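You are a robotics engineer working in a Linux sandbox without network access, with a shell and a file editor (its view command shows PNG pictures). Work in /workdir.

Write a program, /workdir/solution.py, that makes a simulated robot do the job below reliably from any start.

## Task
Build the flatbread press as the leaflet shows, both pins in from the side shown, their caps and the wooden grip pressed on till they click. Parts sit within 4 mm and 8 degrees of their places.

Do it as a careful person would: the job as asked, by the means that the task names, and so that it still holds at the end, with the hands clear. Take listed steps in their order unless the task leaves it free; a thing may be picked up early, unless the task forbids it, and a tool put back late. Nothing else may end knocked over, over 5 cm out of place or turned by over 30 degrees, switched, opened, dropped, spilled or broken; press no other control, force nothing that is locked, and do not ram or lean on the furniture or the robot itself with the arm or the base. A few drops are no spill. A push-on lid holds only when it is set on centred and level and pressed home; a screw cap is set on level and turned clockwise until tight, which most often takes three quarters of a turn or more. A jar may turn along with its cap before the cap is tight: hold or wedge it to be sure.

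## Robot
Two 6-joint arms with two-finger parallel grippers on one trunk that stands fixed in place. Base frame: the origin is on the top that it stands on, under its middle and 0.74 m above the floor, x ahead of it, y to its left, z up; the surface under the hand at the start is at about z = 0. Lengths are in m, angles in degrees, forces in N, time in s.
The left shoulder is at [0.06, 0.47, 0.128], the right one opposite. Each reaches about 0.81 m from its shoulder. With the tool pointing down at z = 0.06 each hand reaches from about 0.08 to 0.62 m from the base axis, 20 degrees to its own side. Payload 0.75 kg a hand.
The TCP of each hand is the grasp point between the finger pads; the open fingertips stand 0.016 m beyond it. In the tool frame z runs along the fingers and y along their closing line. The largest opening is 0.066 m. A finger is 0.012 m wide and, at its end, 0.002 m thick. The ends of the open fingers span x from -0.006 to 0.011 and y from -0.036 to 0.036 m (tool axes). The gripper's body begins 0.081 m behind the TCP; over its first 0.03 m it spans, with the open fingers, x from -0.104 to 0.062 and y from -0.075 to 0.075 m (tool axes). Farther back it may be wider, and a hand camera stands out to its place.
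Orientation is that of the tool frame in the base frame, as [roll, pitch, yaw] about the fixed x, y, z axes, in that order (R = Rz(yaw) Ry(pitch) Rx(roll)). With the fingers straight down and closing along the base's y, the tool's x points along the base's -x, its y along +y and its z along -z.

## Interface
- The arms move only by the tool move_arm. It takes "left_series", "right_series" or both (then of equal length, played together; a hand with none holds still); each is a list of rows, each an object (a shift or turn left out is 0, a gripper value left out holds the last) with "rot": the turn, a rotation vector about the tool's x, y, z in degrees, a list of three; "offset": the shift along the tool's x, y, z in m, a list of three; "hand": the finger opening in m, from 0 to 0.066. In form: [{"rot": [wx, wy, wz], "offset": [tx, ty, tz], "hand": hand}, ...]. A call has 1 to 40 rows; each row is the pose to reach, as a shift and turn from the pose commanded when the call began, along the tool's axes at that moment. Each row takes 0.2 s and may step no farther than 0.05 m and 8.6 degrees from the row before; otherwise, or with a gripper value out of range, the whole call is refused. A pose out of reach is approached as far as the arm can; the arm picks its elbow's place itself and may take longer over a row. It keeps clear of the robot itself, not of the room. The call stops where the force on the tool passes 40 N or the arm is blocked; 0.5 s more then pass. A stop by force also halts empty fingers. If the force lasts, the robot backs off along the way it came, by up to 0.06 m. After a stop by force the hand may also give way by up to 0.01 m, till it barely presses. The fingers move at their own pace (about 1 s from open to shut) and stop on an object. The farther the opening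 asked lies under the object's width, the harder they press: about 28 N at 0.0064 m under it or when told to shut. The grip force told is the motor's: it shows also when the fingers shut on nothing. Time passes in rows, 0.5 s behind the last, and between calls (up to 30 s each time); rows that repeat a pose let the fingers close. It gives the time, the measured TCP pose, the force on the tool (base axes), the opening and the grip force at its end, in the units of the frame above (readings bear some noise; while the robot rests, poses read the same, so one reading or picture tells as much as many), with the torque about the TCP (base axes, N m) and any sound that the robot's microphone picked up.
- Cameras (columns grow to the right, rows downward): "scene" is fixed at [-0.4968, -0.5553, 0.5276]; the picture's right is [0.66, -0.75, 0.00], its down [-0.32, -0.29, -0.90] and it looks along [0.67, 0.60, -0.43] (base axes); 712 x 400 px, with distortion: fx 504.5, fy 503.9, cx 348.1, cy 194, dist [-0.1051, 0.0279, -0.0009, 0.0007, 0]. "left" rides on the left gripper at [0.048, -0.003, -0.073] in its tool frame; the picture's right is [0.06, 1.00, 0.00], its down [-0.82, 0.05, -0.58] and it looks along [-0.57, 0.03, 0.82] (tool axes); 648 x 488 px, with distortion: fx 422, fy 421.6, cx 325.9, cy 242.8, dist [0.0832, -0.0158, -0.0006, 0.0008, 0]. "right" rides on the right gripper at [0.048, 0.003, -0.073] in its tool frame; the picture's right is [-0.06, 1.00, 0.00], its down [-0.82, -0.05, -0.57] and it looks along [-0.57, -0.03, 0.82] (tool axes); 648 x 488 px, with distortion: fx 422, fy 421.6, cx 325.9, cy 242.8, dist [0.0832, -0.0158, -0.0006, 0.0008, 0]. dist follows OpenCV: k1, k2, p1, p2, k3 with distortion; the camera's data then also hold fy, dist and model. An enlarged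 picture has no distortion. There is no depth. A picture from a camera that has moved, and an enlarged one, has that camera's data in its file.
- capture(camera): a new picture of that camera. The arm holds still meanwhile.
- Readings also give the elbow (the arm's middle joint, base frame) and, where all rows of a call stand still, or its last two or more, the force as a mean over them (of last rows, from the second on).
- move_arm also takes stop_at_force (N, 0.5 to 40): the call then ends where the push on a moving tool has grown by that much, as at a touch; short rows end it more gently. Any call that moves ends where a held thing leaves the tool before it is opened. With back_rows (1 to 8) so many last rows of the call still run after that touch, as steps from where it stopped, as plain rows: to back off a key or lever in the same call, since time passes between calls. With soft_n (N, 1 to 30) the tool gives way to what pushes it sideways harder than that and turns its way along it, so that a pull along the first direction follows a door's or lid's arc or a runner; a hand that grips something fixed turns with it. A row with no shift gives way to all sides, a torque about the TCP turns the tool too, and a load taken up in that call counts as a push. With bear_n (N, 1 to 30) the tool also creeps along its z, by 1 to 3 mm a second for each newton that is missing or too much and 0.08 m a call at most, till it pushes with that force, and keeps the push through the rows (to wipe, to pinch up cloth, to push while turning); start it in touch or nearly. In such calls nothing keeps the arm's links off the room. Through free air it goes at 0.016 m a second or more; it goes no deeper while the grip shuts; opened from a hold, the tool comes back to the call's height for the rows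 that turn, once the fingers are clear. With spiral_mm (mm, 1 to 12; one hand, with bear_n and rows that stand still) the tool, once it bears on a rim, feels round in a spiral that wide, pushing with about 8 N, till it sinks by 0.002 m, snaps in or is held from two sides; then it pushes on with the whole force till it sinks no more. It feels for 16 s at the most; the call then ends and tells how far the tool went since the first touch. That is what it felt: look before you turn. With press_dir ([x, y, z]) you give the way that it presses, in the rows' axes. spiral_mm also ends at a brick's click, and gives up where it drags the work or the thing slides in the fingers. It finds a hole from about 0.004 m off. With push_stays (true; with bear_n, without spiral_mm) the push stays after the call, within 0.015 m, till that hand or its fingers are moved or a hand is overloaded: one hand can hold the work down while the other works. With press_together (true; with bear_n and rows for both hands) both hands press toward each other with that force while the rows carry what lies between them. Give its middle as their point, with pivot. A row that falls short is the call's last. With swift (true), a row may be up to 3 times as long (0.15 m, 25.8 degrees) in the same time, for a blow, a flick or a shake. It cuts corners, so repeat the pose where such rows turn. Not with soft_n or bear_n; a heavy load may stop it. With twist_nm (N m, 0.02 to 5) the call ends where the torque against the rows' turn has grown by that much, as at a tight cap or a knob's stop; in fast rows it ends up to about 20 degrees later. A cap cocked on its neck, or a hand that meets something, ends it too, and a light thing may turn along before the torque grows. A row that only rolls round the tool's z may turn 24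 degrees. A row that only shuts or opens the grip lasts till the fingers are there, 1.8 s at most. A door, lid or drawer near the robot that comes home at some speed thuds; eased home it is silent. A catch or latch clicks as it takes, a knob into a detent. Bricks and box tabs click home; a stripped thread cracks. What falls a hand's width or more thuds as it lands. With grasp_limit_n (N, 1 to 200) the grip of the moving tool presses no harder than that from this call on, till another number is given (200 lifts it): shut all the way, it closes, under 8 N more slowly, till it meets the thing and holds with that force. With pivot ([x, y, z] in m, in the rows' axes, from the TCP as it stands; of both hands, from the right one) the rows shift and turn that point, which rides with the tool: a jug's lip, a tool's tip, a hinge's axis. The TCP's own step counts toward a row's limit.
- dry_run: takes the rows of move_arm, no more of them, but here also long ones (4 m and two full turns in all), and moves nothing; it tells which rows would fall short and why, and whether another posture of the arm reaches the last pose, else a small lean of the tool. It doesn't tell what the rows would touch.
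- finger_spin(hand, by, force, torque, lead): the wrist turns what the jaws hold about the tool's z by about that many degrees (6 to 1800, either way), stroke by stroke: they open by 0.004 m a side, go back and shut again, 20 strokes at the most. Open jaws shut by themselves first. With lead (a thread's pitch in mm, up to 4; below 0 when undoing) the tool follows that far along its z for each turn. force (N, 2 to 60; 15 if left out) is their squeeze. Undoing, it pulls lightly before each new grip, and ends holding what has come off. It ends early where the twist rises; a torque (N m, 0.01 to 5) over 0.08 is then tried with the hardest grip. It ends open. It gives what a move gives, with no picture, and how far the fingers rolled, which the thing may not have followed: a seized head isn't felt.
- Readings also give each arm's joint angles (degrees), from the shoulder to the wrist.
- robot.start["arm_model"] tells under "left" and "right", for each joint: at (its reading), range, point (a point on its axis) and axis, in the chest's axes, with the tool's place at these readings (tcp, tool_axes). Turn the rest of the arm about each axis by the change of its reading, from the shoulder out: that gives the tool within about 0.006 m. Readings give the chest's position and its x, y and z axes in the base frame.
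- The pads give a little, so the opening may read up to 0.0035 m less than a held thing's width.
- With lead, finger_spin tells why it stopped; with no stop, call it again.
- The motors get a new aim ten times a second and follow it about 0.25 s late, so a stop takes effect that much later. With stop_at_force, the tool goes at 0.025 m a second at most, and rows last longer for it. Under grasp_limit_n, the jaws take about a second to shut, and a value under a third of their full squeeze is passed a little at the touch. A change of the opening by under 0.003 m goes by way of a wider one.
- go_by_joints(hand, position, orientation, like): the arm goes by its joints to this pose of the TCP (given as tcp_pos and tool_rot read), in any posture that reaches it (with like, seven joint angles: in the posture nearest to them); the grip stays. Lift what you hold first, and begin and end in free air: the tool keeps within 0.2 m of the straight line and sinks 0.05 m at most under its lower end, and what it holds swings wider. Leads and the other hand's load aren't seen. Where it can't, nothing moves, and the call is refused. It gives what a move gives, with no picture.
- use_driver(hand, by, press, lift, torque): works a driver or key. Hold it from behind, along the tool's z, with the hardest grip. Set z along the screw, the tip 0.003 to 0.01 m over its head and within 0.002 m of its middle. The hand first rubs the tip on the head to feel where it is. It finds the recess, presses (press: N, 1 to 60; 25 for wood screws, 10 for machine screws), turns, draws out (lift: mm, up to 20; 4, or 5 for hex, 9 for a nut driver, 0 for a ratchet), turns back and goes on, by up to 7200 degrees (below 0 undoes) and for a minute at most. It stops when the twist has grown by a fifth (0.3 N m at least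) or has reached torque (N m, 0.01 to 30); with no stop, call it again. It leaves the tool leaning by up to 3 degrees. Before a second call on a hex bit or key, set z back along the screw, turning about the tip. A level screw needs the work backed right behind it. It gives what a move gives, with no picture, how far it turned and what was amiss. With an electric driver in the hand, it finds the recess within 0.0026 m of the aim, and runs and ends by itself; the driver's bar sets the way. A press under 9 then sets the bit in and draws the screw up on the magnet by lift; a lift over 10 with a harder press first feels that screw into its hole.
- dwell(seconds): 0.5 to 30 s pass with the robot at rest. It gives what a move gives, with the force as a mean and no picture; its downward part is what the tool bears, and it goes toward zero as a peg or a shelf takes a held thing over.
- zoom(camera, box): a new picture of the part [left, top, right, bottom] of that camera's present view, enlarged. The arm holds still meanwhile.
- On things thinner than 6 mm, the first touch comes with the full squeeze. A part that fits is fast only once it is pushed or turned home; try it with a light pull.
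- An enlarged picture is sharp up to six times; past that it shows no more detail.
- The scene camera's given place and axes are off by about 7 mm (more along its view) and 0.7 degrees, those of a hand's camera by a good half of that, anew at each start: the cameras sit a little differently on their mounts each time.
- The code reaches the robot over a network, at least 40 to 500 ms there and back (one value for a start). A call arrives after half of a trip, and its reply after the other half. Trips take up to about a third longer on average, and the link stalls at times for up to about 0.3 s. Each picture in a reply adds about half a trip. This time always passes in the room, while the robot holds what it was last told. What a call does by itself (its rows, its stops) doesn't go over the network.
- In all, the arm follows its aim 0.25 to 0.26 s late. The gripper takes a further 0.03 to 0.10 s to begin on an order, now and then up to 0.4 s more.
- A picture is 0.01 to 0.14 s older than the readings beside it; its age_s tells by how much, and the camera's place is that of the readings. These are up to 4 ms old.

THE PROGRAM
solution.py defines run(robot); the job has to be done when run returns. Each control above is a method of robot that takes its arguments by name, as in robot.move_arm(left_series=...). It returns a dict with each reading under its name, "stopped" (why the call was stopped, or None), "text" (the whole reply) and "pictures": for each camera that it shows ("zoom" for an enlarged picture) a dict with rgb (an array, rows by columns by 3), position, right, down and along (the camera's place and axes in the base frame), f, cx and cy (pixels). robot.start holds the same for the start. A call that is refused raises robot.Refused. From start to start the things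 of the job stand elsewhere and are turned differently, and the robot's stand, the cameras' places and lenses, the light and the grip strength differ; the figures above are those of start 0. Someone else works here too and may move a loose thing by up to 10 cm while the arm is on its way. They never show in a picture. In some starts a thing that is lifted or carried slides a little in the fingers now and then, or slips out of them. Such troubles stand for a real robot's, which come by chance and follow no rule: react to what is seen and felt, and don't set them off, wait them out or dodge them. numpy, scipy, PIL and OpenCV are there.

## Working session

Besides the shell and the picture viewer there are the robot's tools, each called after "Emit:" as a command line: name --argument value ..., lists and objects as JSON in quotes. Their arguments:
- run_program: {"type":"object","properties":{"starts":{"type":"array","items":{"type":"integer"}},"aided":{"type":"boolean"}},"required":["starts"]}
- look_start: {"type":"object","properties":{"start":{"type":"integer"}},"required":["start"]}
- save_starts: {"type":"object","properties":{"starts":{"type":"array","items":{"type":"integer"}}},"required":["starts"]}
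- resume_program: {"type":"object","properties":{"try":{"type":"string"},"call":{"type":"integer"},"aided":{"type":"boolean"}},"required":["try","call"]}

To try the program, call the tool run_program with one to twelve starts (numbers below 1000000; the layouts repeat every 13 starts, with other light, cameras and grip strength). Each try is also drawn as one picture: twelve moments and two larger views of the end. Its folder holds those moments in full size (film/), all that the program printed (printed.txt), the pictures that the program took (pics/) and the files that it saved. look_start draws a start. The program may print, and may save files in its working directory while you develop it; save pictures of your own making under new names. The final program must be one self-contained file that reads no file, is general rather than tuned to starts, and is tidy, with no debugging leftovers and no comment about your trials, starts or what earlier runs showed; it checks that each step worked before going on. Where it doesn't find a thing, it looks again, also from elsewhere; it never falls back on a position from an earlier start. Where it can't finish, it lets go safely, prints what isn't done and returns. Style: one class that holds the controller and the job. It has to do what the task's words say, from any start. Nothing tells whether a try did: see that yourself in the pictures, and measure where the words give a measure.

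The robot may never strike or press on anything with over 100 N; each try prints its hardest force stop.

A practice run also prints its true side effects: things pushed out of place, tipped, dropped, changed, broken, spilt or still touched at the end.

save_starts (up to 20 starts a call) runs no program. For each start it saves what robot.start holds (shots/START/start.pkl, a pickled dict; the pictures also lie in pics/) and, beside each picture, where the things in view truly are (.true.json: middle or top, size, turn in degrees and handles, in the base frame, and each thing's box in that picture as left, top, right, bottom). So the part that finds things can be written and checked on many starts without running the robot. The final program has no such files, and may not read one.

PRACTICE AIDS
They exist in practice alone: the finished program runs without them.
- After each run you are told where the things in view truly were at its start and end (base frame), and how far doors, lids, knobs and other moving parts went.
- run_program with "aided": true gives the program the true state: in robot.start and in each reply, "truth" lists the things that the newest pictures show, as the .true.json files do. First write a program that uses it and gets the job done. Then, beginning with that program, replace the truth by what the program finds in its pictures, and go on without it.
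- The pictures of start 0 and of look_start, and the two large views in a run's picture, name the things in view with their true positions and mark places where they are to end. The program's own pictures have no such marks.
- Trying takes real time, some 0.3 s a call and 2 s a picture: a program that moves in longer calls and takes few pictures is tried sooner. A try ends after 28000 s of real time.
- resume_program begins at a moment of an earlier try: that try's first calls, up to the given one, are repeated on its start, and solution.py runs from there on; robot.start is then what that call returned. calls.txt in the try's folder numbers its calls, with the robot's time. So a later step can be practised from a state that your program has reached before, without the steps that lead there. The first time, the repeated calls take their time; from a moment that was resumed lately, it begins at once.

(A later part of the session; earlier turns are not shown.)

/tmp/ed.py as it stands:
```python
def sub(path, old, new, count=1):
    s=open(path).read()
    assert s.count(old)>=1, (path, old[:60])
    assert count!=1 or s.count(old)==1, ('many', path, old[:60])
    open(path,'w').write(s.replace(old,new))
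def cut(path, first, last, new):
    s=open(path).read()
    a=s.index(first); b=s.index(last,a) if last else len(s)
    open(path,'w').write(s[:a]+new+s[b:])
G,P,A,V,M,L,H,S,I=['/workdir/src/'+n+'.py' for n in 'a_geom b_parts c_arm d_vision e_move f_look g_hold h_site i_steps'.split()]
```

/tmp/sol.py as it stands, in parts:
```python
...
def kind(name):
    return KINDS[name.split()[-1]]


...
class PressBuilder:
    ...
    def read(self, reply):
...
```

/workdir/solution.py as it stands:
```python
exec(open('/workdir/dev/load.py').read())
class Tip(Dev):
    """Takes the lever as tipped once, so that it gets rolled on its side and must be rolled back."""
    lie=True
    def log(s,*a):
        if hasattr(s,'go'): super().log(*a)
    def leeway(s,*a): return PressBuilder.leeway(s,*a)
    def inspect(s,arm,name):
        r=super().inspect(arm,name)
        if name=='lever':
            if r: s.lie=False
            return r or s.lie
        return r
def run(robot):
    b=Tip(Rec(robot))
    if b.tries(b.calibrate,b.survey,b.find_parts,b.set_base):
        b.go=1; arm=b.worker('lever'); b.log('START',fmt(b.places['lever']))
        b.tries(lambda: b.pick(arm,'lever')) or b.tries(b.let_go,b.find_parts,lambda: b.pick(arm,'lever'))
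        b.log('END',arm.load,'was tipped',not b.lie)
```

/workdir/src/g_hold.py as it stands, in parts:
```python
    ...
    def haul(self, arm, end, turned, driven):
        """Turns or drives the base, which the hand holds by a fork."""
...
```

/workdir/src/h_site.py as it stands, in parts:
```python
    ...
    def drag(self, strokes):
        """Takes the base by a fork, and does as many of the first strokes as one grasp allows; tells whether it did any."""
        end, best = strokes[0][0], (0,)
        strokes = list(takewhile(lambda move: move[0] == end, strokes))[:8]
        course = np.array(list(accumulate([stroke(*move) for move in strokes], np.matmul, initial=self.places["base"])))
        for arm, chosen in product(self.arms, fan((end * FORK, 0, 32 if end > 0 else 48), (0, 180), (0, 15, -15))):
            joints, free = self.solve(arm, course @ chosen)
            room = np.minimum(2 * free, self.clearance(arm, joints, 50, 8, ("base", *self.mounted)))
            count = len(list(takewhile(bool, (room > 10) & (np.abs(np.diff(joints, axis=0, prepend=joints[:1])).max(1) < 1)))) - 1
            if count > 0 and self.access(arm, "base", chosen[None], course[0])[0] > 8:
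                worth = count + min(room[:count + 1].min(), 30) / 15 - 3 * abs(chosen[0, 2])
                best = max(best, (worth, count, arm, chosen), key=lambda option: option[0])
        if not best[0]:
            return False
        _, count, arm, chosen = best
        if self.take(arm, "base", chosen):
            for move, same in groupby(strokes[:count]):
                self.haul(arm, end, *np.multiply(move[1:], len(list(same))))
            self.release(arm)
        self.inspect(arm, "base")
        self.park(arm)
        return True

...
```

Emit:
run_program --starts '[50,47,43,46]'

```text
start 50: the program ran to its end; ended at 393 s after 223 calls; force stops 0; side effects: pr lever is still touched; picture: runs/051_start50/film.png
truly, at the start (base frame, m): press base middle [0.191, 0.037, 0.033], turned 0.0 degrees; press plate middle [0.04, -0.286, 0.013], turned -41.0 degrees; press lever middle [0.051, 0.212, 0.008], turned 97.0 degrees; hinge pin middle [0.192, 0.326, 0.016], turned 180.0 degrees; hinge pin middle [0.128, 0.326, 0.016], turned 180.0 degrees; wooden grip middle [-0.039, 0.307, 0.012], turned 110.0 degrees; pin cap middle [0.195, -0.11, 0.01], turned 148.0 degrees; pin cap middle [0.254, -0.201, 0.01], turned -164.0 degrees
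truly, at the end (base frame, m): press base middle [0.188, 0.054, 0.033], turned -1.0 degrees; press plate middle [0.04, -0.286, 0.013], turned -41.0 degrees; press lever middle [0.127, 0.235, 0.054], turned -93.0 degrees; hinge pin middle [0.192, 0.326, 0.016], turned 180.0 degrees; hinge pin middle [0.128, 0.326, 0.016], turned 180.0 degrees; wooden grip middle [-0.039, 0.307, 0.012], turned 110.0 degrees; pin cap middle [0.195, -0.11, 0.01], turned 148.0 degrees; pin cap middle [0.254, -0.201, 0.01], turned -164.0 degrees; leaflet middle [-0.222, 0.138, 0.133], turned 91.0 degrees
   #68 stopped: stopped in row 14 (left hand): the held thing left the tool; the commanded pose is now the measured one
#79 START [163.2 224.1 7.4 | 0.5 0.4 -172.5]
#85 grasp lever [163.2 224.9 6.9 | 0.5 0.4 -172.0] [100.5 0.0 13.5 | 180.0 0.0 -0.0] margin 22
#98 take left lever True 15.4 m=1.00 [-99.1 0.1 13.4 | -180.0 0.3 -0.0]
#99 PUT DOWN lever
#115  at [239.9 240.2 9.3 | 0.1 0.0 179.8]
#120 inspect lever moved 4 mm 0 deg False
#121 ROLL OVER left [237.3 238.3 6.7 | -0.0 0.4 179.9] [219.9 -4.1 13.4 | -163.0 0.0 0.0]
#139 take left lever True 9.2 m=0.68 [-219.4 -0.4 15.6 | 163.7 0.5 0.1]
#146 inspect lever moved 8 mm 1 deg True
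#148 grasp lever [235.2 227.9 7.0 | -0.0 0.6 178.3] [100.5 0.0 13.5 | 180.0 0.0 -0.0] margin 22
#163 take left lever True 15.3 m=0.94 [-100.6 1.0 13.0 | 179.8 -0.0 -0.5]
#164 PUT DOWN lever
#180  at [240.2 240.0 9.0 | 0.3 0.2 -179.9]
#185 inspect lever moved 3 mm 1 deg True
#186 ROLL OVER left [241.4 237.6 7.1 | -0.0 0.5 179.8] [219.9 -4.1 13.4 | -163.0 0.0 0.0]
#203 take left lever True 9.0 m=0.68 [-219.7 -0.5 14.8 | 164.2 0.3 0.1]
#210 inspect lever moved 7 mm 1 deg False
#212 grasp lever [241.0 229.8 6.7 | -0.1 0.5 178.2] [100.5 0.0 13.5 | 180.0 0.0 -0.0] margin 22
#222 take left lever True 15.6 m=1.00 [-100.9 -0.8 13.2 | -179.7 -0.0 0.4]
#223 END lever was tipped True

start 47: the program ran to its end; ended at 375 s after 226 calls; force stops 0; side effects: pr lever is still touched; picture: runs/051_start47/film.png
truly, at the start (base frame, m): press base middle [0.2, -0.006, 0.033], turned 110.0 degrees; press plate middle [0.055, -0.269, 0.013], turned -47.0 degrees; press lever middle [0.127, 0.234, 0.008], turned 85.0 degrees; hinge pin middle [0.242, 0.326, 0.016], turned 180.0 degrees; hinge pin middle [0.178, 0.326, 0.016], turned 180.0 degrees; wooden grip middle [0.038, 0.32, 0.012], turned 117.0 degrees; pin cap middle [0.209, -0.199, 0.01], turned 158.0 degrees; pin cap middle [0.278, -0.253, 0.01], turned -155.0 degrees
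truly, at the end (base frame, m): press base middle [0.237, 0.044, 0.033], turned 54.0 degrees; press plate middle [0.055, -0.269, 0.013], turned -47.0 degrees; press lever middle [0.128, 0.239, 0.052], turned -92.0 degrees; hinge pin middle [0.242, 0.326, 0.016], turned 180.0 degrees; hinge pin middle [0.178, 0.326, 0.016], turned 180.0 degrees; wooden grip middle [0.038, 0.32, 0.012], turned 117.0 degrees; pin cap middle [0.209, -0.199, 0.01], turned 158.0 degrees; pin cap middle [0.278, -0.253, 0.01], turned -155.0 degrees; leaflet middle [-0.182, -0.037, 0.133], turned 92.0 degrees
#79 START [239.0 224.1 7.7 | 0.7 0.1 175.7]
#83 grasp lever [239.1 223.7 7.9 | 0.7 0.1 175.6] [100.5 0.0 13.5 | 180.0 0.0 -0.0] margin 22
#95 take left lever True 15.3 m=1.00 [-100.8 -0.2 12.1 | -179.0 -0.7 0.1]
#96 PUT DOWN lever
#112  at [240.9 240.0 9.2 | 0.6 -0.1 179.9]
#117 inspect lever moved 5 mm 1 deg False
#118 ROLL OVER left [235.8 240.3 7.9 | -0.0 0.1 179.8] [219.9 -4.1 13.4 | -163.0 0.0 0.0]
#138 take left lever True 8.9 m=0.68 [-219.0 -1.6 14.3 | 163.0 0.1 0.4]
#145 inspect lever moved 6 mm 1 deg True
#147 grasp lever [235.7 230.8 8.0 | -0.0 0.0 178.0] [100.5 0.0 13.5 | 180.0 0.0 -0.0] margin 22
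#162 take left lever True 15.4 m=0.94 [-100.4 -0.0 13.0 | -178.7 -0.4 -0.0]
#163 PUT DOWN lever
#181  at [239.9 240.8 9.2 | -0.9 -0.3 179.9]
#186 inspect lever moved 2 mm 1 deg True
#187 ROLL OVER left [242.1 240.9 7.9 | 0.0 0.0 179.6] [219.9 -4.1 13.4 | -163.0 0.0 0.0]
#201 take left lever True 9.2 m=0.65 [-220.1 -1.4 15.9 | 163.1 0.3 0.4]
#208 inspect lever moved 6 mm 1 deg False
#210 grasp lever [241.4 231.7 8.0 | -0.0 0.0 178.3] [100.5 0.0 13.5 | 180.0 0.0 -0.0] margin 22
#225 take left lever True 15.5 m=1.00 [-100.2 -0.9 14.0 | 179.5 0.5 0.5]
#226 END lever was tipped True

start 43: the program ran to its end; ended at 416 s after 208 calls; force stops 0; side effects: pr lever is still touched; picture: runs/051_start43/film.png
truly, at the start (base frame, m): press base middle [0.178, 0.072, 0.033], turned -12.0 degrees; press plate middle [0.244, 0.347, 0.013], turned -9.0 degrees; press lever middle [0.094, -0.119, 0.008], turned -99.0 degrees; hinge pin middle [0.058, -0.276, 0.016], turned 0.0 degrees; hinge pin middle [0.122, -0.276, 0.016], turned 0.0 degrees; wooden grip middle [0.252, -0.253, 0.012], turned -82.0 degrees; pin cap middle [0.015, 0.218, 0.01], turned -23.0 degrees; pin cap middle [0.049, 0.307, 0.01], turned -19.0 degrees; leaflet middle [0.433, -0.088, 0.133], turned -98.0 degrees
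truly, at the end (base frame, m): press base middle [0.2, 0.076, 0.033], turned -164.0 degrees; press plate middle [0.244, 0.347, 0.013], turned -9.0 degrees; press lever middle [0.172, -0.175, 0.052], turned 86.0 degrees; hinge pin middle [0.058, -0.276, 0.016], turned 0.0 degrees; hinge pin middle [0.122, -0.276, 0.016], turned 0.0 degrees; wooden grip middle [0.252, -0.253, 0.012], turned -82.0 degrees; pin cap middle [0.015, 0.218, 0.01], turned -23.0 degrees; pin cap middle [0.049, 0.307, 0.01], turned -19.0 degrees; leaflet middle [0.433, -0.088, 0.133], turned -98.0 degrees
#116 START [-11.2 -102.6 8.0 | 0.0 0.0 -8.2]
#119 grasp lever [-11.6 -103.6 8.0 | 0.0 0.1 -8.2] [102.3 0.0 14.0 | 180.0 10.0 -0.0] margin 22
#129 take right lever True 15.3 m=1.00 [-98.2 1.0 31.3 | 179.9 10.3 -0.6]
#130 PUT DOWN lever
#145  at [59.4 -180.6 8.6 | -0.1 0.0 0.0]
#148 inspect lever moved 7 mm 1 deg False
#149 ROLL OVER right [66.5 -179.9 7.8 | -0.0 0.1 -0.9] [219.9 -4.1 13.4 | -163.0 0.0 0.0]
#163 take right lever True 9.0 m=0.76 [-219.9 0.2 17.6 | 163.7 0.9 -0.1]
#170 inspect lever moved 6 mm 1 deg True
#171 ROLL OVER right [67.1 -173.5 7.7 | -0.0 0.1 -1.9] [219.9 -4.1 13.4 | -163.0 0.0 0.0]
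#187 take right lever True 9.1 m=0.63 [-220.3 -2.3 14.1 | 163.0 0.0 0.6]
#194 inspect lever moved 7 mm 1 deg False
#195 grasp lever [66.1 -166.1 7.8 | -0.0 0.1 -3.2] [102.3 0.0 14.0 | 180.0 10.0 -0.0] margin 22
#207 take right lever True 15.6 m=1.00 [-97.7 0.1 30.6 | 179.6 10.1 -0.1]
#208 END lever was tipped True

start 46: the program ran to its end; ended at 320 s after 167 calls; force stops 0; side effects: pr lever is still touched; picture: runs/051_start46/film.png
truly, at the start (base frame, m): press base middle [0.177, 0.082, 0.033], turned 15.0 degrees; press plate middle [0.287, 0.343, 0.013], turned 83.0 degrees; press lever middle [0.217, -0.078, 0.008], turned -91.0 degrees; hinge pin middle [0.058, -0.276, 0.016], turned 0.0 degrees; hinge pin middle [0.122, -0.276, 0.016], turned 0.0 degrees; wooden grip middle [0.247, -0.199, 0.012], turned -78.0 degrees; pin cap middle [0.011, 0.156, 0.01], turned 22.0 degrees; pin cap middle [-0.023, 0.221, 0.01], turned -5.0 degrees; leaflet middle [0.485, -0.077, 0.133], turned -85.0 degrees
truly, at the end (base frame, m): press base middle [0.211, 0.097, 0.033], turned -170.0 degrees; press plate middle [0.287, 0.343, 0.013], turned 83.0 degrees; press lever middle [0.21, -0.101, 0.049], turned 93.0 degrees; hinge pin middle [0.058, -0.276, 0.016], turned 0.0 degrees; hinge pin middle [0.122, -0.276, 0.016], turned 0.0 degrees; wooden grip middle [0.247, -0.199, 0.012], turned -78.0 degrees; pin cap middle [0.011, 0.156, 0.01], turned 22.0 degrees; pin cap middle [-0.023, 0.221, 0.01], turned -5.0 degrees; leaflet middle [0.485, -0.077, 0.133], turned -85.0 degrees
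#106 START [97.1 -81.0 8.7 | -0.1 -0.2 -0.6]
#108 ROLL OVER right [97.2 -80.2 7.6 | -0.2 -0.3 -0.7] [226.9 4.1 13.4 | -163.0 0.0 -180.0]
#122 take right lever True 9.0 m=0.94 [226.3 -0.4 14.4 | -162.7 0.1 179.9]
#129 inspect lever moved 10 mm 1 deg True
#129 ROLL OVER right [92.4 -91.7 7.6 | -0.1 -0.0 1.1] [226.9 4.1 13.4 | -163.0 0.0 -180.0]
#144 take right lever True 9.1 m=0.92 [226.7 -1.4 13.1 | -162.6 -0.1 179.6]
#151 inspect lever moved 11 mm 2 deg False
#152 grasp lever [89.3 -105.3 7.7 | 0.0 0.1 2.9] [104.1 -0.0 14.1 | 180.0 20.0 -0.0] margin 22
#166 take right lever True 15.8 m=1.00 [-92.2 -0.7 49.9 | 179.7 20.2 0.5]
#167 END lever was tipped True
```

```bash
cd /workdir && sed -n 55,82p runs/051_start50/calls.txt | cut -c1-260; grep -l "held thing left" runs/04[4-5]*/printed.txt runs/04[1-3]*/printed.txt 2>/dev/null; diff <(cat old/src_044/*.py) <(cat src/*.py) | head -400
```

```text
55 141.8 s move_arm
56 143.1 s move_arm
57 143.3 s capture
58 145.0 s move_arm
59 146.3 s move_arm
60 147.6 s move_arm
61 148.9 s move_arm
62 150.2 s move_arm
63 152.5 s move_arm
64 153.8 s move_arm
65 155.1 s move_arm
66 156.4 s move_arm
67 157.7 s move_arm
68 161.1 s move_arm
69 162.2 s move_arm
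70 163.5 s move_arm
71 165.0 s move_arm
72 170.4 s move_arm
73 171.9 s move_arm
74 172.1 s zoom
75 174.8 s move_arm
76 175.0 s capture
77 178.2 s move_arm
78 178.4 s zoom
79 183.0 s move_arm
80 183.5 s dry_run
81 183.7 s dry_run
82 186.6 s move_arm
runs/045_start64/printed.txt
runs/045_start67/printed.txt
runs/045_start69/printed.txt
runs/045_start70/printed.txt
runs/045_start71/printed.txt
runs/041_start43/printed.txt
runs/041_start44/printed.txt
runs/041_start46/printed.txt
184a185
> SQUEEZE = 8.5           # how much narrower than a part's width they may read and still hold it
488a490,494
> def held_back(arm):
>     """Whether the hand has come down on something."""
>     return arm.force[2] > 18 or (np.abs(arm.aim - arm.joints) > 3 * PLAY)[1:3].any()
> 
> 
729a736,743
> def hollow(view, face, radius):
>     """How much darker the middle of a face is than a ring of a radius in mm round it; the face's pose, x outward, is in the camera's frame."""
>     angles = np.arange(16) * np.pi / 8
>     rings = [[(0, r * np.cos(a), r * np.sin(a)) for a in angles] for r in (2 * MM, radius * MM)]
>     inner, outer = np.median(tones(sample(view.image, project(view, apply(face, rings))))[..., 0], 1)
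>     return outer - inner
> 
> 
732,735c746,747
<     end, angles = np.sign(inv(placed)[0, 3]) * form.skin[:, 0].max(), np.arange(16) * np.pi / 8
<     rings = [[(end, r * np.cos(a), r * np.sin(a)) for a in angles] for r in (2 * MM, 7.5 * MM)]
<     inner, outer = np.median(tones(sample(view.image, project(view, apply(placed, rings))))[..., 0], 1)
<     return (outer - inner > 4) == (end > 0)
---
>     end = np.sign(inv(placed)[0, 3]) * form.skin[:, 0].max()
>     return (hollow(view, placed @ shift(end / MM), 7.5) > 4) == (end > 0)
861a874,875
>                 for arm in self.arms:
>                     self.check_load(arm)
932c946
<             if not done or arm.force[2] > 18 or (np.abs(arm.aim - arm.joints) > 3 * PLAY)[1:3].any():
---
>             if not done or held_back(arm):
979d992
<             self.check_load(arm)
990c1003
<         if arm.load and arm.width < kind(arm.load).width - 7.5:
---
>         if arm.load in MATES and arm.width < kind(arm.load).width - SQUEEZE:
1246c1259
<         """Takes a close, whole look at a part, and finds it anew if it has gone."""
---
>         """Takes a close, whole look at a part, and finds it anew if it has gone; tells whether it is a lever with its hole up."""
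1274,1275c1287,1289
<             shown = bored and end_on(part.form, inv(view.mount) @ find.seen) > 0.25
<             if shown and not bore_ahead(view, part.form, inv(view.mount) @ find.seen):
---
>             placed = inv(view.mount) @ find.seen
>             shown = bored and end_on(part.form, placed) > 0.25
>             if shown and not bore_ahead(view, part.form, placed):
1278c1292
<                 return
---
>                 return name == "lever" and hollow(view, placed @ shift(z=8) @ turn("y", -90), 6.4) > 20
1375,1377c1389,1394
<     def take(self, arm, name, chosen):
<         """Closes the fingers on a part that stands or lies still; tells whether it was there and is held."""
<         part, pads = kind(name), apply(chosen, PAD[:3, 3])
---
>     def take(self, arm, name, chosen, thin=False):
>         """Closes the fingers on a part that stands or lies still; tells whether it was there and is held.
> 
>         Where it is thin, pictures show its distance badly: the table gives its height, and the fingers feel their way down.
>         """
>         part, pads, steps = kind(name), apply(chosen, PAD[:3, 3]), np.arange(9, 1, -1.5) if thin else [3]
1382c1399
<         if not find or find.match < part.match:
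---
>         if not find or find.match < part.match - 0.1 * thin:
1383a1401,1403
>         if thin:
>             ray = apply(find.place, pads) - find.eye
>             find.place = pose(ray * max(0, apply(self.bedded(name), pads)[2] - find.eye[2] - ray[2]) / ray[2]) @ find.place
1386c1406,1409
<         if self.glide(arm, hand @ shift(z=-3), 6, rest=2):
---
>         free = self.glide(arm, hand @ shift(z=-steps[0]), 6, rest=2) and not held_back(arm)
>         for short in steps[1:]:
>             free = free and self.inch(arm, np.zeros(3), apply(hand, (0, 0, -short * MM))) and not held_back(arm)
>         if free:
1388c1411,1413
<         if apart(self.tool(arm), hand)[0] < 5:
---
>         else:
>             self.relax(arm)
>         if apart(self.tool(arm), hand)[0] < steps[0] + 2:
1391c1416
<             if -6.5 < arm.width - part.width < 2.5:
---
>             if -SQUEEZE < arm.width - part.width < 2.5:
1418,1419c1443,1444
<     def put_down(self, arm):
<         """Lays the load down where it was picked up, or else on a free spot from which it is easily taken to its seat."""
---
>     def put_down(self, arm, serves=None):
>         """Lays the load on the first spot that serves; by default where it was picked up, or where it is easily taken to its seat."""
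1426,1427c1451,1453
<             if self.access(arm, name, inv(arm.hold)[None], spot)[0] > (2 if easy else 10) and (
<                     easy or self.access(arm, name, suited, spot).max() > 18):
---
>             if (self.access(arm, name, inv(arm.hold)[None], spot)[0] > (2 if easy else 10)
>                     and (serves(spot) if serves else easy or self.access(arm, name, suited, spot).max() > 18)
>                     and self.leeway(arm, goal) > 3):
1436a1463,1483
>     def rolling(self, place, need=11):
>         """A way (arm, grasp, course) to roll the lever at a place past its edge, by its round peg; or None."""
>         options = []
>         for arm, sense, grasp in product(self.arms, (1, -1), fan((PEG_END - 12, 0, 4), (180, 0), [0])):
>             chosen = turn("x", -17 * sense) @ grasp
>             course = np.array([turn("y", -2 * s) @ turn("x", 62 * sense * s) for s in np.linspace(0, 1, 7)])
>             options.append((self.access(arm, "lever", course @ chosen, place).min(), arm, chosen, course))
>         for margin, arm, chosen, course in sorted(options, key=lambda option: -option[0]):
>             if margin > need and all(self.leeway(arm, place @ step @ chosen) > need + 4 for step in course[[0, -1]]):
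>                 return arm, chosen, course
>         return None
> 
>     def roll_over(self, arm, chosen, course):
>         """Turns a lever that lies on its side back, while its other end stays on the table."""
>         self.park(self.other(arm))
>         if self.take(arm, "lever", chosen, True):
>             self.follow(arm, self.trace(arm, self.places["lever"] @ course[1:] @ inv(arm.hold)), 5, rest=2)
>             self.release(arm)
>             self.places["lever"] = level(self.places["lever"]) @ kind("lever").rests[0]
>         self.park(arm)
> 
1612,1613c1659,1664
<         for _ in range(6):
<             self.inspect(arm, name)
---
>         for _ in range(8):
>             tipped = self.review(arm) if name in self.mounted else self.inspect(arm, name)
>             way = tipped and self.rolling(self.bedded(name), 4)
>             if way:
>                 self.roll_over(*way)
>                 continue
1630c1681
<                 if best is direct:
---
>                 if best is direct and not tipped:
1632c1683
<                 self.put_down(arm)
---
>                 self.put_down(arm, self.rolling if tipped else None)
1814c1865,1868
<             self.press(arm, (3, 6, 8, 10, 12, 14, 16, 18), idle, self.brace(idle, mate))
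---
>             tip = self.brace(idle, mate)
>             if norm(self.miss(name, self.tool(arm) @ arm.hold)[0][1:]) > 3.6:
>                 raise RuntimeError(f"the {name} has slid off its pin")
>             self.press(arm, (3, 6, 8, 10, 12, 14, 16, 18), idle, tip)
1841c1895
<     def review(self):
---
>     def review(self, arm):
1843d1896
<         arm = self.worker("plate")
1858c1911
<             self.review()
---
>             self.review(self.other(arm))
1892c1945
<             self.review()
---
>             self.review(self.worker("plate"))
```

```bash
cd /workdir && python3 - <<'E'
exec(open('/tmp/ed.py').read())
sub(S,'''                self.haul(arm, end, *np.multiply(move[1:], len(list(same))))
''','''                if arm.width > kind("base").width - SQUEEZE:
                    self.haul(arm, end, *np.multiply(move[1:], len(list(same))))
''')
E
python3 dev/make.py && cp solution.py old/solution_052.py && rm -rf old/src_052 && cp -r src old/src_052
```

```text
unused: ['_', '__init__', 'run']
undefined: ['trouble']
1974 lines; longest 143
```

Emit:
run_program --starts '[72,73,74,75,76,77,78,79,80,81,82,83]'

```text
start 72: the program ran to its end; ended at 2160 s after 833 calls; force stops 0; side effects: pr pin0 on the floor; picture: runs/052_start72/film.png
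truly, at the start (base frame, m): press base middle [0.177, 0.082, 0.033], turned 15.0 degrees; press plate middle [0.287, 0.343, 0.013], turned 83.0 degrees; press lever middle [0.217, -0.078, 0.008], turned -91.0 degrees; hinge pin middle [0.058, -0.276, 0.016], turned 0.0 degrees; hinge pin middle [0.122, -0.276, 0.016], turned 0.0 degrees; wooden grip middle [0.247, -0.199, 0.012], turned -78.0 degrees; pin cap middle [0.011, 0.156, 0.01], turned 22.0 degrees; pin cap middle [-0.023, 0.221, 0.01], turned -5.0 degrees; leaflet middle [0.485, -0.077, 0.133], turned -85.0 degrees
truly, at the end (base frame, m): press base middle [0.211, 0.084, 0.033], turned -169.0 degrees; press plate middle [0.214, 0.069, 0.033], turned -168.0 degrees; press lever middle [0.217, 0.069, 0.054], turned -167.0 degrees; hinge pin middle [0.228, -0.01, 0.033], turned -79.0 degrees; wooden grip middle [0.247, -0.199, 0.012], turned -78.0 degrees; pin cap middle [0.011, 0.156, 0.01], turned 22.0 degrees; leaflet middle [0.493, -0.078, 0.133], turned -87.0 degrees
Trouble: the high pin slipped out of the fingers.
Trouble: the high pin lies where it can't be taken.
Trouble: the high pin lies where it can't be taken.
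Trouble: the high pin lies where it can't be taken.
Trouble: the high pin lies where it can't be taken.
Trouble: the right arm finds no clear way.
Trouble: the right arm finds no clear way.
Trouble: the high pin lies where it can't be taken.
Trouble: the high pin lies where it can't be taken.
Trouble: the high pin lies where it can't be taken.
Trouble: the high pin is not found.
Not done: high pin, high cap, grip

start 73: the program ran to its end; ended at 1115 s after 746 calls; force stops 0; side effects: none; picture: runs/052_start73/film.png
truly, at the start (base frame, m): press base middle [0.2, -0.006, 0.033], turned 110.0 degrees; press plate middle [0.055, -0.269, 0.013], turned -47.0 degrees; press lever middle [0.127, 0.234, 0.008], turned 85.0 degrees; hinge pin middle [0.242, 0.326, 0.016], turned 180.0 degrees; hinge pin middle [0.178, 0.326, 0.016], turned 180.0 degrees; wooden grip middle [0.038, 0.32, 0.012], turned 117.0 degrees; pin cap middle [0.209, -0.199, 0.01], turned 158.0 degrees; pin cap middle [0.278, -0.253, 0.01], turned -155.0 degrees
truly, at the end (base frame, m): press base middle [0.24, 0.056, 0.033], turned 142.0 degrees; press plate middle [0.23, 0.044, 0.033], turned 143.0 degrees; press lever middle [0.23, 0.044, 0.054], turned 142.0 degrees; hinge pin middle [0.18, -0.019, 0.033], turned 53.0 degrees; wooden grip middle [0.15, -0.06, 0.054], turned 142.0 degrees; pin cap middle [0.206, -0.039, 0.033], turned -127.0 degrees; pin cap middle [0.324, 0.113, 0.053], turned -128.0 degrees
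Trouble: the high cap has slid off its pin.
The press is built.

start 74: the program ran to its end; ended at 821 s after 599 calls; force stops 0; side effects: none; picture: runs/052_start74/film.png
truly, at the start (base frame, m): press base middle [0.23, 0.102, 0.033], turned -34.0 degrees; press plate middle [0.301, 0.384, 0.013], turned -18.0 degrees; press lever middle [0.197, -0.138, 0.008], turned -109.0 degrees; hinge pin middle [0.058, -0.276, 0.016], turned 0.0 degrees; hinge pin middle [0.122, -0.276, 0.016], turned 0.0 degrees; wooden grip middle [0.258, -0.294, 0.012], turned -71.0 degrees; pin cap middle [0.009, 0.213, 0.01], turned -13.0 degrees; pin cap middle [-0.011, 0.263, 0.01], turned 14.0 degrees; leaflet middle [0.513, 0.013, 0.133], turned -88.0 degrees
truly, at the end (base frame, m): press base middle [0.266, 0.045, 0.033], turned -139.0 degrees; press plate middle [0.276, 0.034, 0.033], turned -139.0 degrees; press lever middle [0.275, 0.033, 0.054], turned -139.0 degrees; hinge pin middle [0.201, 0.118, 0.053], turned -49.0 degrees; hinge pin middle [0.328, -0.028, 0.033], turned -49.0 degrees; wooden grip middle [0.361, -0.066, 0.054], turned -139.0 degrees; pin cap middle [0.353, -0.007, 0.033], turned -49.0 degrees; pin cap middle [0.226, 0.139, 0.053], turned -49.0 degrees; leaflet middle [0.513, 0.013, 0.133], turned -88.0 degrees
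The press is built.

start 75: the program ran to its end; ended at 853 s after 594 calls; force stops 0; side effects: none; picture: runs/052_start75/film.png
truly, at the start (base frame, m): press base middle [0.197, -0.038, 0.033], turned 95.0 degrees; press plate middle [0.087, -0.297, 0.013], turned -107.0 degrees; press lever middle [0.159, 0.137, 0.008], turned 103.0 degrees; hinge pin middle [0.242, 0.276, 0.016], turned 180.0 degrees; hinge pin middle [0.178, 0.276, 0.016], turned 180.0 degrees; wooden grip middle [-0.03, 0.139, 0.012], turned 61.0 degrees; pin cap middle [0.243, -0.198, 0.01], turned -172.0 degrees; pin cap middle [0.298, -0.186, 0.01], turned -140.0 degrees
truly, at the end (base frame, m): press base middle [0.234, -0.026, 0.033], turned 26.0 degrees; press plate middle [0.227, -0.012, 0.033], turned 27.0 degrees; press lever middle [0.227, -0.014, 0.054], turned 26.0 degrees; hinge pin middle [0.193, 0.061, 0.033], turned 114.0 degrees; hinge pin middle [0.278, -0.113, 0.053], turned 116.0 degrees; wooden grip middle [0.17, 0.104, 0.054], turned 26.0 degrees; pin cap middle [0.163, 0.047, 0.033], turned 114.0 degrees; pin cap middle [0.248, -0.127, 0.053], turned 116.0 degrees
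The press is built.

start 76: the program ran to its end; ended at 1112 s after 850 calls; force stops 0; side effects: none; picture: runs/052_start76/film.png
truly, at the start (base frame, m): press base middle [0.191, 0.037, 0.033], turned 0.0 degrees; press plate middle [0.04, -0.286, 0.013], turned -41.0 degrees; press lever middle [0.051, 0.212, 0.008], turned 97.0 degrees; hinge pin middle [0.192, 0.326, 0.016], turned 180.0 degrees; hinge pin middle [0.128, 0.326, 0.016], turned 180.0 degrees; wooden grip middle [-0.039, 0.307, 0.012], turned 110.0 degrees; pin cap middle [0.195, -0.11, 0.01], turned 148.0 degrees; pin cap middle [0.254, -0.201, 0.01], turned -164.0 degrees
truly, at the end (base frame, m): press base middle [0.187, 0.065, 0.033], turned -1.0 degrees; press plate middle [0.188, 0.081, 0.033], turned 0.0 degrees; press lever middle [0.188, 0.079, 0.054], turned -1.0 degrees; hinge pin middle [0.19, 0.162, 0.033], turned 89.0 degrees; hinge pin middle [0.187, -0.032, 0.053], turned 89.0 degrees; wooden grip middle [0.19, 0.211, 0.054], turned -1.0 degrees; pin cap middle [0.157, 0.162, 0.033], turned -91.0 degrees; pin cap middle [0.154, -0.032, 0.053], turned -91.0 degrees
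Trouble: the high pin isn't seen where it should be.
The press is built.

start 77: the program ran to its end; ended at 1048 s after 639 calls; force stops 0; side effects: none; picture: runs/052_start77/film.png
truly, at the start (base frame, m): press base middle [0.15, -0.006, 0.033], turned -5.0 degrees; press plate middle [0.067, -0.26, 0.013], turned -80.0 degrees; press lever middle [0.056, 0.235, 0.008], turned 91.0 degrees; hinge pin middle [0.192, 0.326, 0.016], turned 180.0 degrees; hinge pin middle [0.128, 0.326, 0.016], turned 180.0 degrees; wooden grip middle [0.064, 0.182, 0.012], turned 76.0 degrees; pin cap middle [0.272, -0.097, 0.01], turned 159.0 degrees; pin cap middle [0.249, -0.188, 0.01], turned 152.0 degrees
truly, at the end (base frame, m): press base middle [0.2, 0.021, 0.033], turned -6.0 degrees; press plate middle [0.202, 0.036, 0.033], turned -6.0 degrees; press lever middle [0.202, 0.035, 0.054], turned -7.0 degrees; hinge pin middle [0.212, 0.116, 0.033], turned 82.0 degrees; hinge pin middle [0.191, -0.076, 0.053], turned 83.0 degrees; wooden grip middle [0.217, 0.165, 0.054], turned -7.0 degrees; pin cap middle [0.158, -0.072, 0.053], turned 84.0 degrees; pin cap middle [0.18, 0.121, 0.033], turned 82.0 degrees
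The press is built.

start 78: the program ran to its end; ended at 859 s after 614 calls; force stops 0; side effects: none; picture: runs/052_start78/film.png
truly, at the start (base frame, m): press base middle [0.223, 0.034, 0.033], turned 139.0 degrees; press plate middle [0.203, 0.317, 0.013], turned -88.0 degrees; press lever middle [0.18, -0.164, 0.008], turned -98.0 degrees; hinge pin middle [0.058, -0.276, 0.016], turned 0.0 degrees; hinge pin middle [0.122, -0.276, 0.016], turned 0.0 degrees; wooden grip middle [0.184, -0.272, 0.012], turned -84.0 degrees; pin cap middle [0.009, 0.094, 0.01], turned -24.0 degrees; pin cap middle [0.053, 0.206, 0.01], turned 17.0 degrees; leaflet middle [0.501, 0.005, 0.133], turned -91.0 degrees
truly, at the end (base frame, m): press base middle [0.243, 0.05, 0.033], turned 168.0 degrees; press plate middle [0.24, 0.035, 0.033], turned 168.0 degrees; press lever middle [0.241, 0.035, 0.054], turned 168.0 degrees; hinge pin middle [0.262, 0.145, 0.053], turned -102.0 degrees; hinge pin middle [0.221, -0.044, 0.033], turned -101.0 degrees; wooden grip middle [0.213, -0.093, 0.054], turned 168.0 degrees; pin cap middle [0.254, -0.05, 0.033], turned 79.0 degrees; pin cap middle [0.294, 0.138, 0.053], turned -102.0 degrees; leaflet middle [0.501, 0.005, 0.133], turned -91.0 degrees
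The press is built.

start 79: the program ran to its end; ended at 783 s after 578 calls; force stops 0; side effects: none; picture: runs/052_start79/film.png
truly, at the start (base frame, m): press base middle [0.238, 0.03, 0.033], turned -27.0 degrees; press plate middle [0.129, -0.239, 0.013], turned -28.0 degrees; press lever middle [0.135, 0.212, 0.008], turned 91.0 degrees; hinge pin middle [0.292, 0.326, 0.016], turned 180.0 degrees; hinge pin middle [0.228, 0.326, 0.016], turned 180.0 degrees; wooden grip middle [0.086, 0.299, 0.012], turned 76.0 degrees; pin cap middle [0.313, -0.191, 0.01], turned 180.0 degrees; pin cap middle [0.327, -0.256, 0.01], turned 167.0 degrees
truly, at the end (base frame, m): press base middle [0.238, 0.03, 0.033], turned -27.0 degrees; press plate middle [0.244, 0.044, 0.033], turned -27.0 degrees; press lever middle [0.244, 0.044, 0.054], turned -27.0 degrees; hinge pin middle [0.283, 0.116, 0.033], turned 63.0 degrees; hinge pin middle [0.195, -0.056, 0.053], turned 63.0 degrees; wooden grip middle [0.304, 0.161, 0.054], turned -27.0 degrees; pin cap middle [0.253, 0.131, 0.033], turned -117.0 degrees
The press is built.

start 80: the program ran to its end; ended at 1085 s after 690 calls; force stops 0; side effects: none; picture: runs/052_start80/film.png
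truly, at the start (base frame, m): press base middle [0.194, -0.005, 0.033], turned 87.0 degrees; press plate middle [0.123, -0.289, 0.013], turned -104.0 degrees; press lever middle [0.127, 0.145, 0.008], turned 97.0 degrees; hinge pin middle [0.242, 0.326, 0.016], turned 180.0 degrees; hinge pin middle [0.178, 0.326, 0.016], turned 180.0 degrees; wooden grip middle [-0.041, 0.261, 0.012], turned 124.0 degrees; pin cap middle [0.262, -0.176, 0.01], turned -166.0 degrees; pin cap middle [0.324, -0.174, 0.01], turned -159.0 degrees
truly, at the end (base frame, m): press base middle [0.249, -0.045, 0.033], turned 35.0 degrees; press plate middle [0.24, -0.032, 0.033], turned 36.0 degrees; press lever middle [0.241, -0.033, 0.054], turned 35.0 degrees; hinge pin middle [0.194, 0.035, 0.033], turned 125.0 degrees; hinge pin middle [0.307, -0.122, 0.053], turned 125.0 degrees; wooden grip middle [0.165, 0.074, 0.054], turned 35.0 degrees; pin cap middle [0.281, -0.142, 0.053], turned 125.0 degrees; pin cap middle [0.167, 0.016, 0.033], turned 125.0 degrees
Trouble: the low pin slipped out of the fingers.
The press is built.

start 81: the program ran to its end; ended at 1372 s after 870 calls; force stops 1, the hardest at 40 N; side effects: none; picture: runs/052_start81/film.png
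truly, at the start (base frame, m): press base middle [0.191, -0.023, 0.033], turned -96.0 degrees; press plate middle [0.26, 0.329, 0.013], turned -103.0 degrees; press lever middle [0.124, -0.165, 0.008], turned -100.0 degrees; hinge pin middle [0.058, -0.276, 0.016], turned 0.0 degrees; hinge pin middle [0.122, -0.276, 0.016], turned 0.0 degrees; wooden grip middle [0.341, -0.208, 0.012], turned -97.0 degrees; pin cap middle [0.03, 0.128, 0.01], turned -42.0 degrees; pin cap middle [0.147, 0.188, 0.01], turned -20.0 degrees
truly, at the end (base frame, m): press base middle [0.192, -0.023, 0.033], turned -95.0 degrees; press plate middle [0.207, -0.025, 0.033], turned -94.0 degrees; press lever middle [0.207, -0.024, 0.054], turned -95.0 degrees; hinge pin middle [0.095, -0.016, 0.053], turned -5.0 degrees; hinge pin middle [0.288, -0.032, 0.033], turned -5.0 degrees; wooden grip middle [0.337, -0.034, 0.054], turned -95.0 degrees; pin cap middle [0.098, 0.017, 0.053], turned -5.0 degrees; pin cap middle [0.291, 0.0, 0.033], turned -5.0 degrees; leaflet middle [0.512, 0.0, 0.133], turned -93.0 degrees
Trouble: the low pin isn't seen where it should be.
Trouble: the low pin isn't seen where it should be.
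Trouble: the low pin isn't seen where it should be.
Trouble: the low pin isn't seen where it should be.
Trouble: the low pin isn't seen where it should be.
The press is built.

start 82: the program ran to its end; ended at 1981 s after 1464 calls; force stops 0; side effects: none; picture: runs/052_start82/film.png
truly, at the start (base frame, m): press base middle [0.178, 0.072, 0.033], turned -12.0 degrees; press plate middle [0.244, 0.347, 0.013], turned -9.0 degrees; press lever middle [0.094, -0.119, 0.008], turned -99.0 degrees; hinge pin middle [0.058, -0.276, 0.016], turned 0.0 degrees; hinge pin middle [0.122, -0.276, 0.016], turned 0.0 degrees; wooden grip middle [0.252, -0.253, 0.012], turned -82.0 degrees; pin cap middle [0.015, 0.218, 0.01], turned -23.0 degrees; pin cap middle [0.049, 0.307, 0.01], turned -19.0 degrees; leaflet middle [0.433, -0.088, 0.133], turned -98.0 degrees
truly, at the end (base frame, m): press base middle [0.209, 0.085, 0.033], turned -157.0 degrees; press plate middle [0.215, 0.071, 0.033], turned -157.0 degrees; press lever middle [0.214, 0.07, 0.054], turned -158.0 degrees; hinge pin middle [0.17, 0.173, 0.053], turned -68.0 degrees; hinge pin middle [0.245, -0.005, 0.033], turned -68.0 degrees; wooden grip middle [0.252, -0.253, 0.012], turned -82.0 degrees; pin cap middle [0.275, 0.007, 0.033], turned -68.0 degrees; pin cap middle [0.058, 0.302, 0.01], turned -30.0 degrees; leaflet middle [0.433, -0.088, 0.133], turned -98.0 degrees
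Trouble: the left arm finds no clear way.
Trouble: the high pin can't be backed.
Trouble: the high pin can't be backed.
Trouble: the high cap doesn't snap on.
Trouble: the high pin can't be backed.
Trouble: the high cap doesn't snap on.
Trouble: the high pin can't be backed.
Trouble: the high pin can't be backed.
Trouble: the high pin can't be backed.
Trouble: the right arm finds no clear way.
Trouble: the high pin can't be backed.
Not done: high cap, grip

start 83: the program ran to its end; ended at 1066 s after 660 calls; force stops 0; side effects: none; picture: runs/052_start83/film.png
truly, at the start (base frame, m): press base middle [0.168, 0.075, 0.033], turned 91.0 degrees; press plate middle [0.287, 0.388, 0.013], turned 170.0 degrees; press lever middle [0.105, -0.185, 0.008], turned -98.0 degrees; hinge pin middle [0.058, -0.276, 0.016], turned 0.0 degrees; hinge pin middle [0.122, -0.276, 0.016], turned 0.0 degrees; wooden grip middle [0.243, -0.287, 0.012], turned -80.0 degrees; pin cap middle [0.114, 0.236, 0.01], turned -4.0 degrees; pin cap middle [0.143, 0.306, 0.01], turned -18.0 degrees; leaflet middle [0.433, -0.067, 0.133], turned -88.0 degrees
truly, at the end (base frame, m): press base middle [0.194, 0.002, 0.033], turned 168.0 degrees; press plate middle [0.192, -0.014, 0.033], turned 168.0 degrees; press lever middle [0.192, -0.013, 0.054], turned 168.0 degrees; hinge pin middle [0.212, 0.097, 0.053], turned -102.0 degrees; hinge pin middle [0.173, -0.093, 0.033], turned -101.0 degrees; wooden grip middle [0.165, -0.141, 0.054], turned 168.0 degrees; pin cap middle [0.206, -0.099, 0.033], turned 79.0 degrees; pin cap middle [0.245, 0.09, 0.053], turned -102.0 degrees; leaflet middle [0.433, -0.067, 0.133], turned -88.0 degrees
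The press is built.
```

View /workdir/runs/052_start72/film.png

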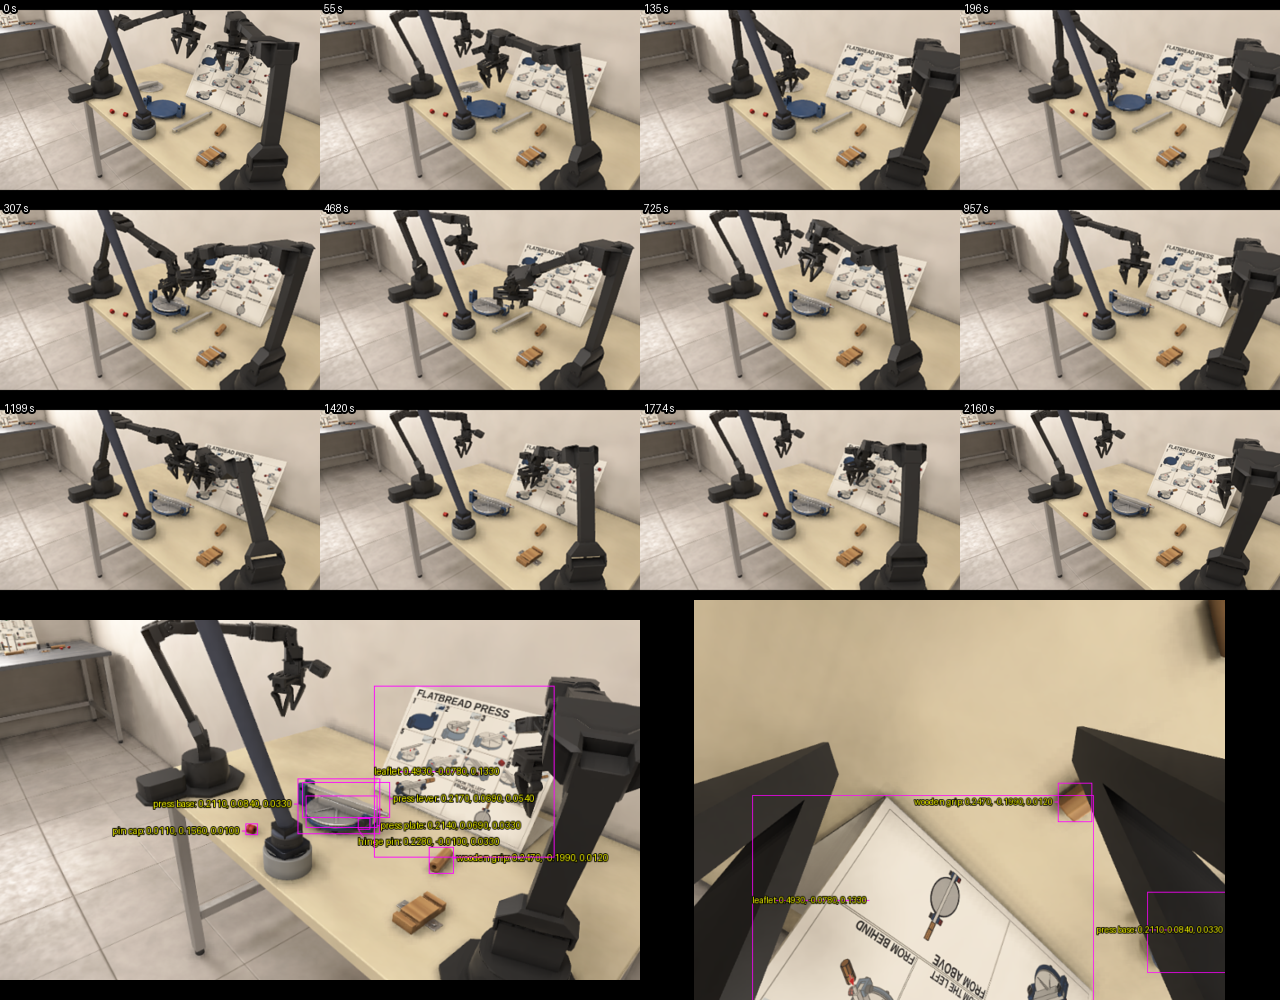

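View /workdir/runs/052_start82/film.png

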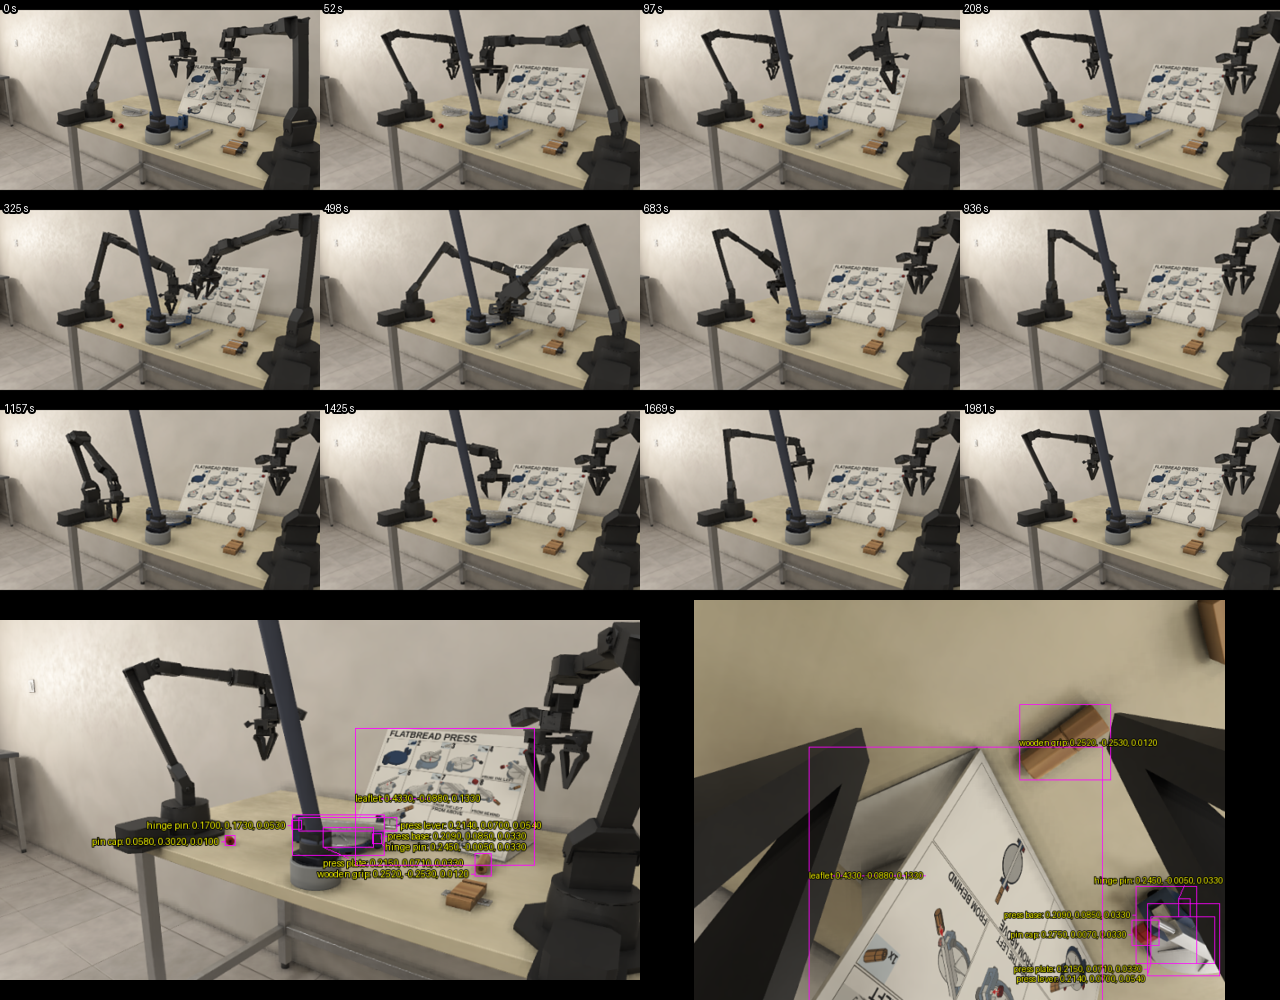

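```bash
cd /workdir; ls runs/052_start72 runs/052_start72/film; ls runs/052_start72/pics | wc -l; ls runs/052_start72/pics | tail -150 | grep png | tr '\n' ' '; echo; cat dev/measure.py | head -40; ls dev
```

```text
runs/052_start72:
calls.txt
film
film.png
pics
printed.txt
solution.py

runs/052_start72/film:
00_0s.png
01_55s.png
02_135s.png
03_196s.png
04_307s.png
05_468s.png
06_725s.png
07_957s.png
08_1199s.png
09_1420s.png
10_1774s.png
11_2160s.png
526
666_zoom.png 668_left.png 670_left.png 672_left.png 674_left.png 677_left.png 679_zoom.png 695_zoom.png 697_zoom.png 700_zoom.png 706_zoom.png 709_left.png 711_left.png 713_left.png 715_zoom.png 717_left.png 719_left.png 721_left.png 723_left.png 726_zoom.png 728_left.png 730_zoom.png 735_zoom.png 737_zoom.png 740_zoom.png 745_zoom.png 747_left.png 750_left.png 752_left.png 756_left.png 760_left.png 762_zoom.png 766_zoom.png 781_zoom.png 783_left.png 785_left.png 787_left.png 789_zoom.png 791_left.png 793_zoom.png 799_zoom.png 801_zoom.png 804_zoom.png 810_zoom.png 812_left.png 816_left.png 820_left.png 822_left.png 824_left.png 827_zoom.png 833_zoom.png 835_zoom.png 838_zoom.png 843_zoom.png 845_left.png 849_left.png 854_left.png 856_left.png 858_left.png 860_left.png 862_left.png 865_left.png 868_left.png 870_left.png 872_left.png 874_left.png 877_right.png 879_right.png 881_right.png 884_right.png 887_right.png 890_right.png 892_right.png 894_right.png 896_right.png 
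"""Reads lines 'start: base x y yaw; plate x y z yaw; ...' and prints each part's offset from its seat (mm, deg)."""
import sys,re,numpy as np
SEAT={'plate':[(15.4,0,33)],'lever':[(15.6,0,54.1)],'pin':[(96.8,-0.9,34.7),(-96.8,-0.9,54.1)],'cap':[(96.8,33.6,34.7),(-96.8,33.6,54.1)],'grip':[(146.6,0,54.1)]}
for line in sys.stdin:
    if not line.strip(): continue
    tag,rest=line.split(':',1); items=[(m[0],np.array([float(v) for v in m[1].split(',')])*1000,float(m[2])) for m in re.findall(r'(base|plate|lever|pin|cap|grip) \[([^\]]*)\] (-?\d+)',rest)]
    _,c,yaw=items[0]; a=np.radians(yaw+90); R=np.array([[np.cos(a),-np.sin(a),0],[np.sin(a),np.cos(a),0],[0,0,1]]); out=[]; worst=0; wa=0
    for n,p,y in items[1:]:
        l=R.T@(p-c*(1,1,0)); e=min((l-np.array(s) for s in SEAT[n]),key=np.linalg.norm); d=(y-yaw-(90 if n in('pin','cap') else 0)+90)%180-90
        out.append('%s(%.0f,%.0f,%.0f)'%(n,*e)); worst=max(worst,np.linalg.norm(e)); wa=max(wa,abs(d))
    print(tag,len(items),'worst %.1f mm %.0f deg '%(worst,wa),' '.join(out))
__pycache__
a_dead.py
a_model.py
a_room.py
a_steps.py
a_true.py
basic.py
ck.py
dbg.py
dims.py
f_base.py
f_fing.py
f_rest.py
load.py
make.py
measure.py
mont.py
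offline.py
p1_geom.py
p2_arm.py
p3_vision.py
p4_parts.py
par.py
replay029.py
worlds.pkl
worlds.py
```

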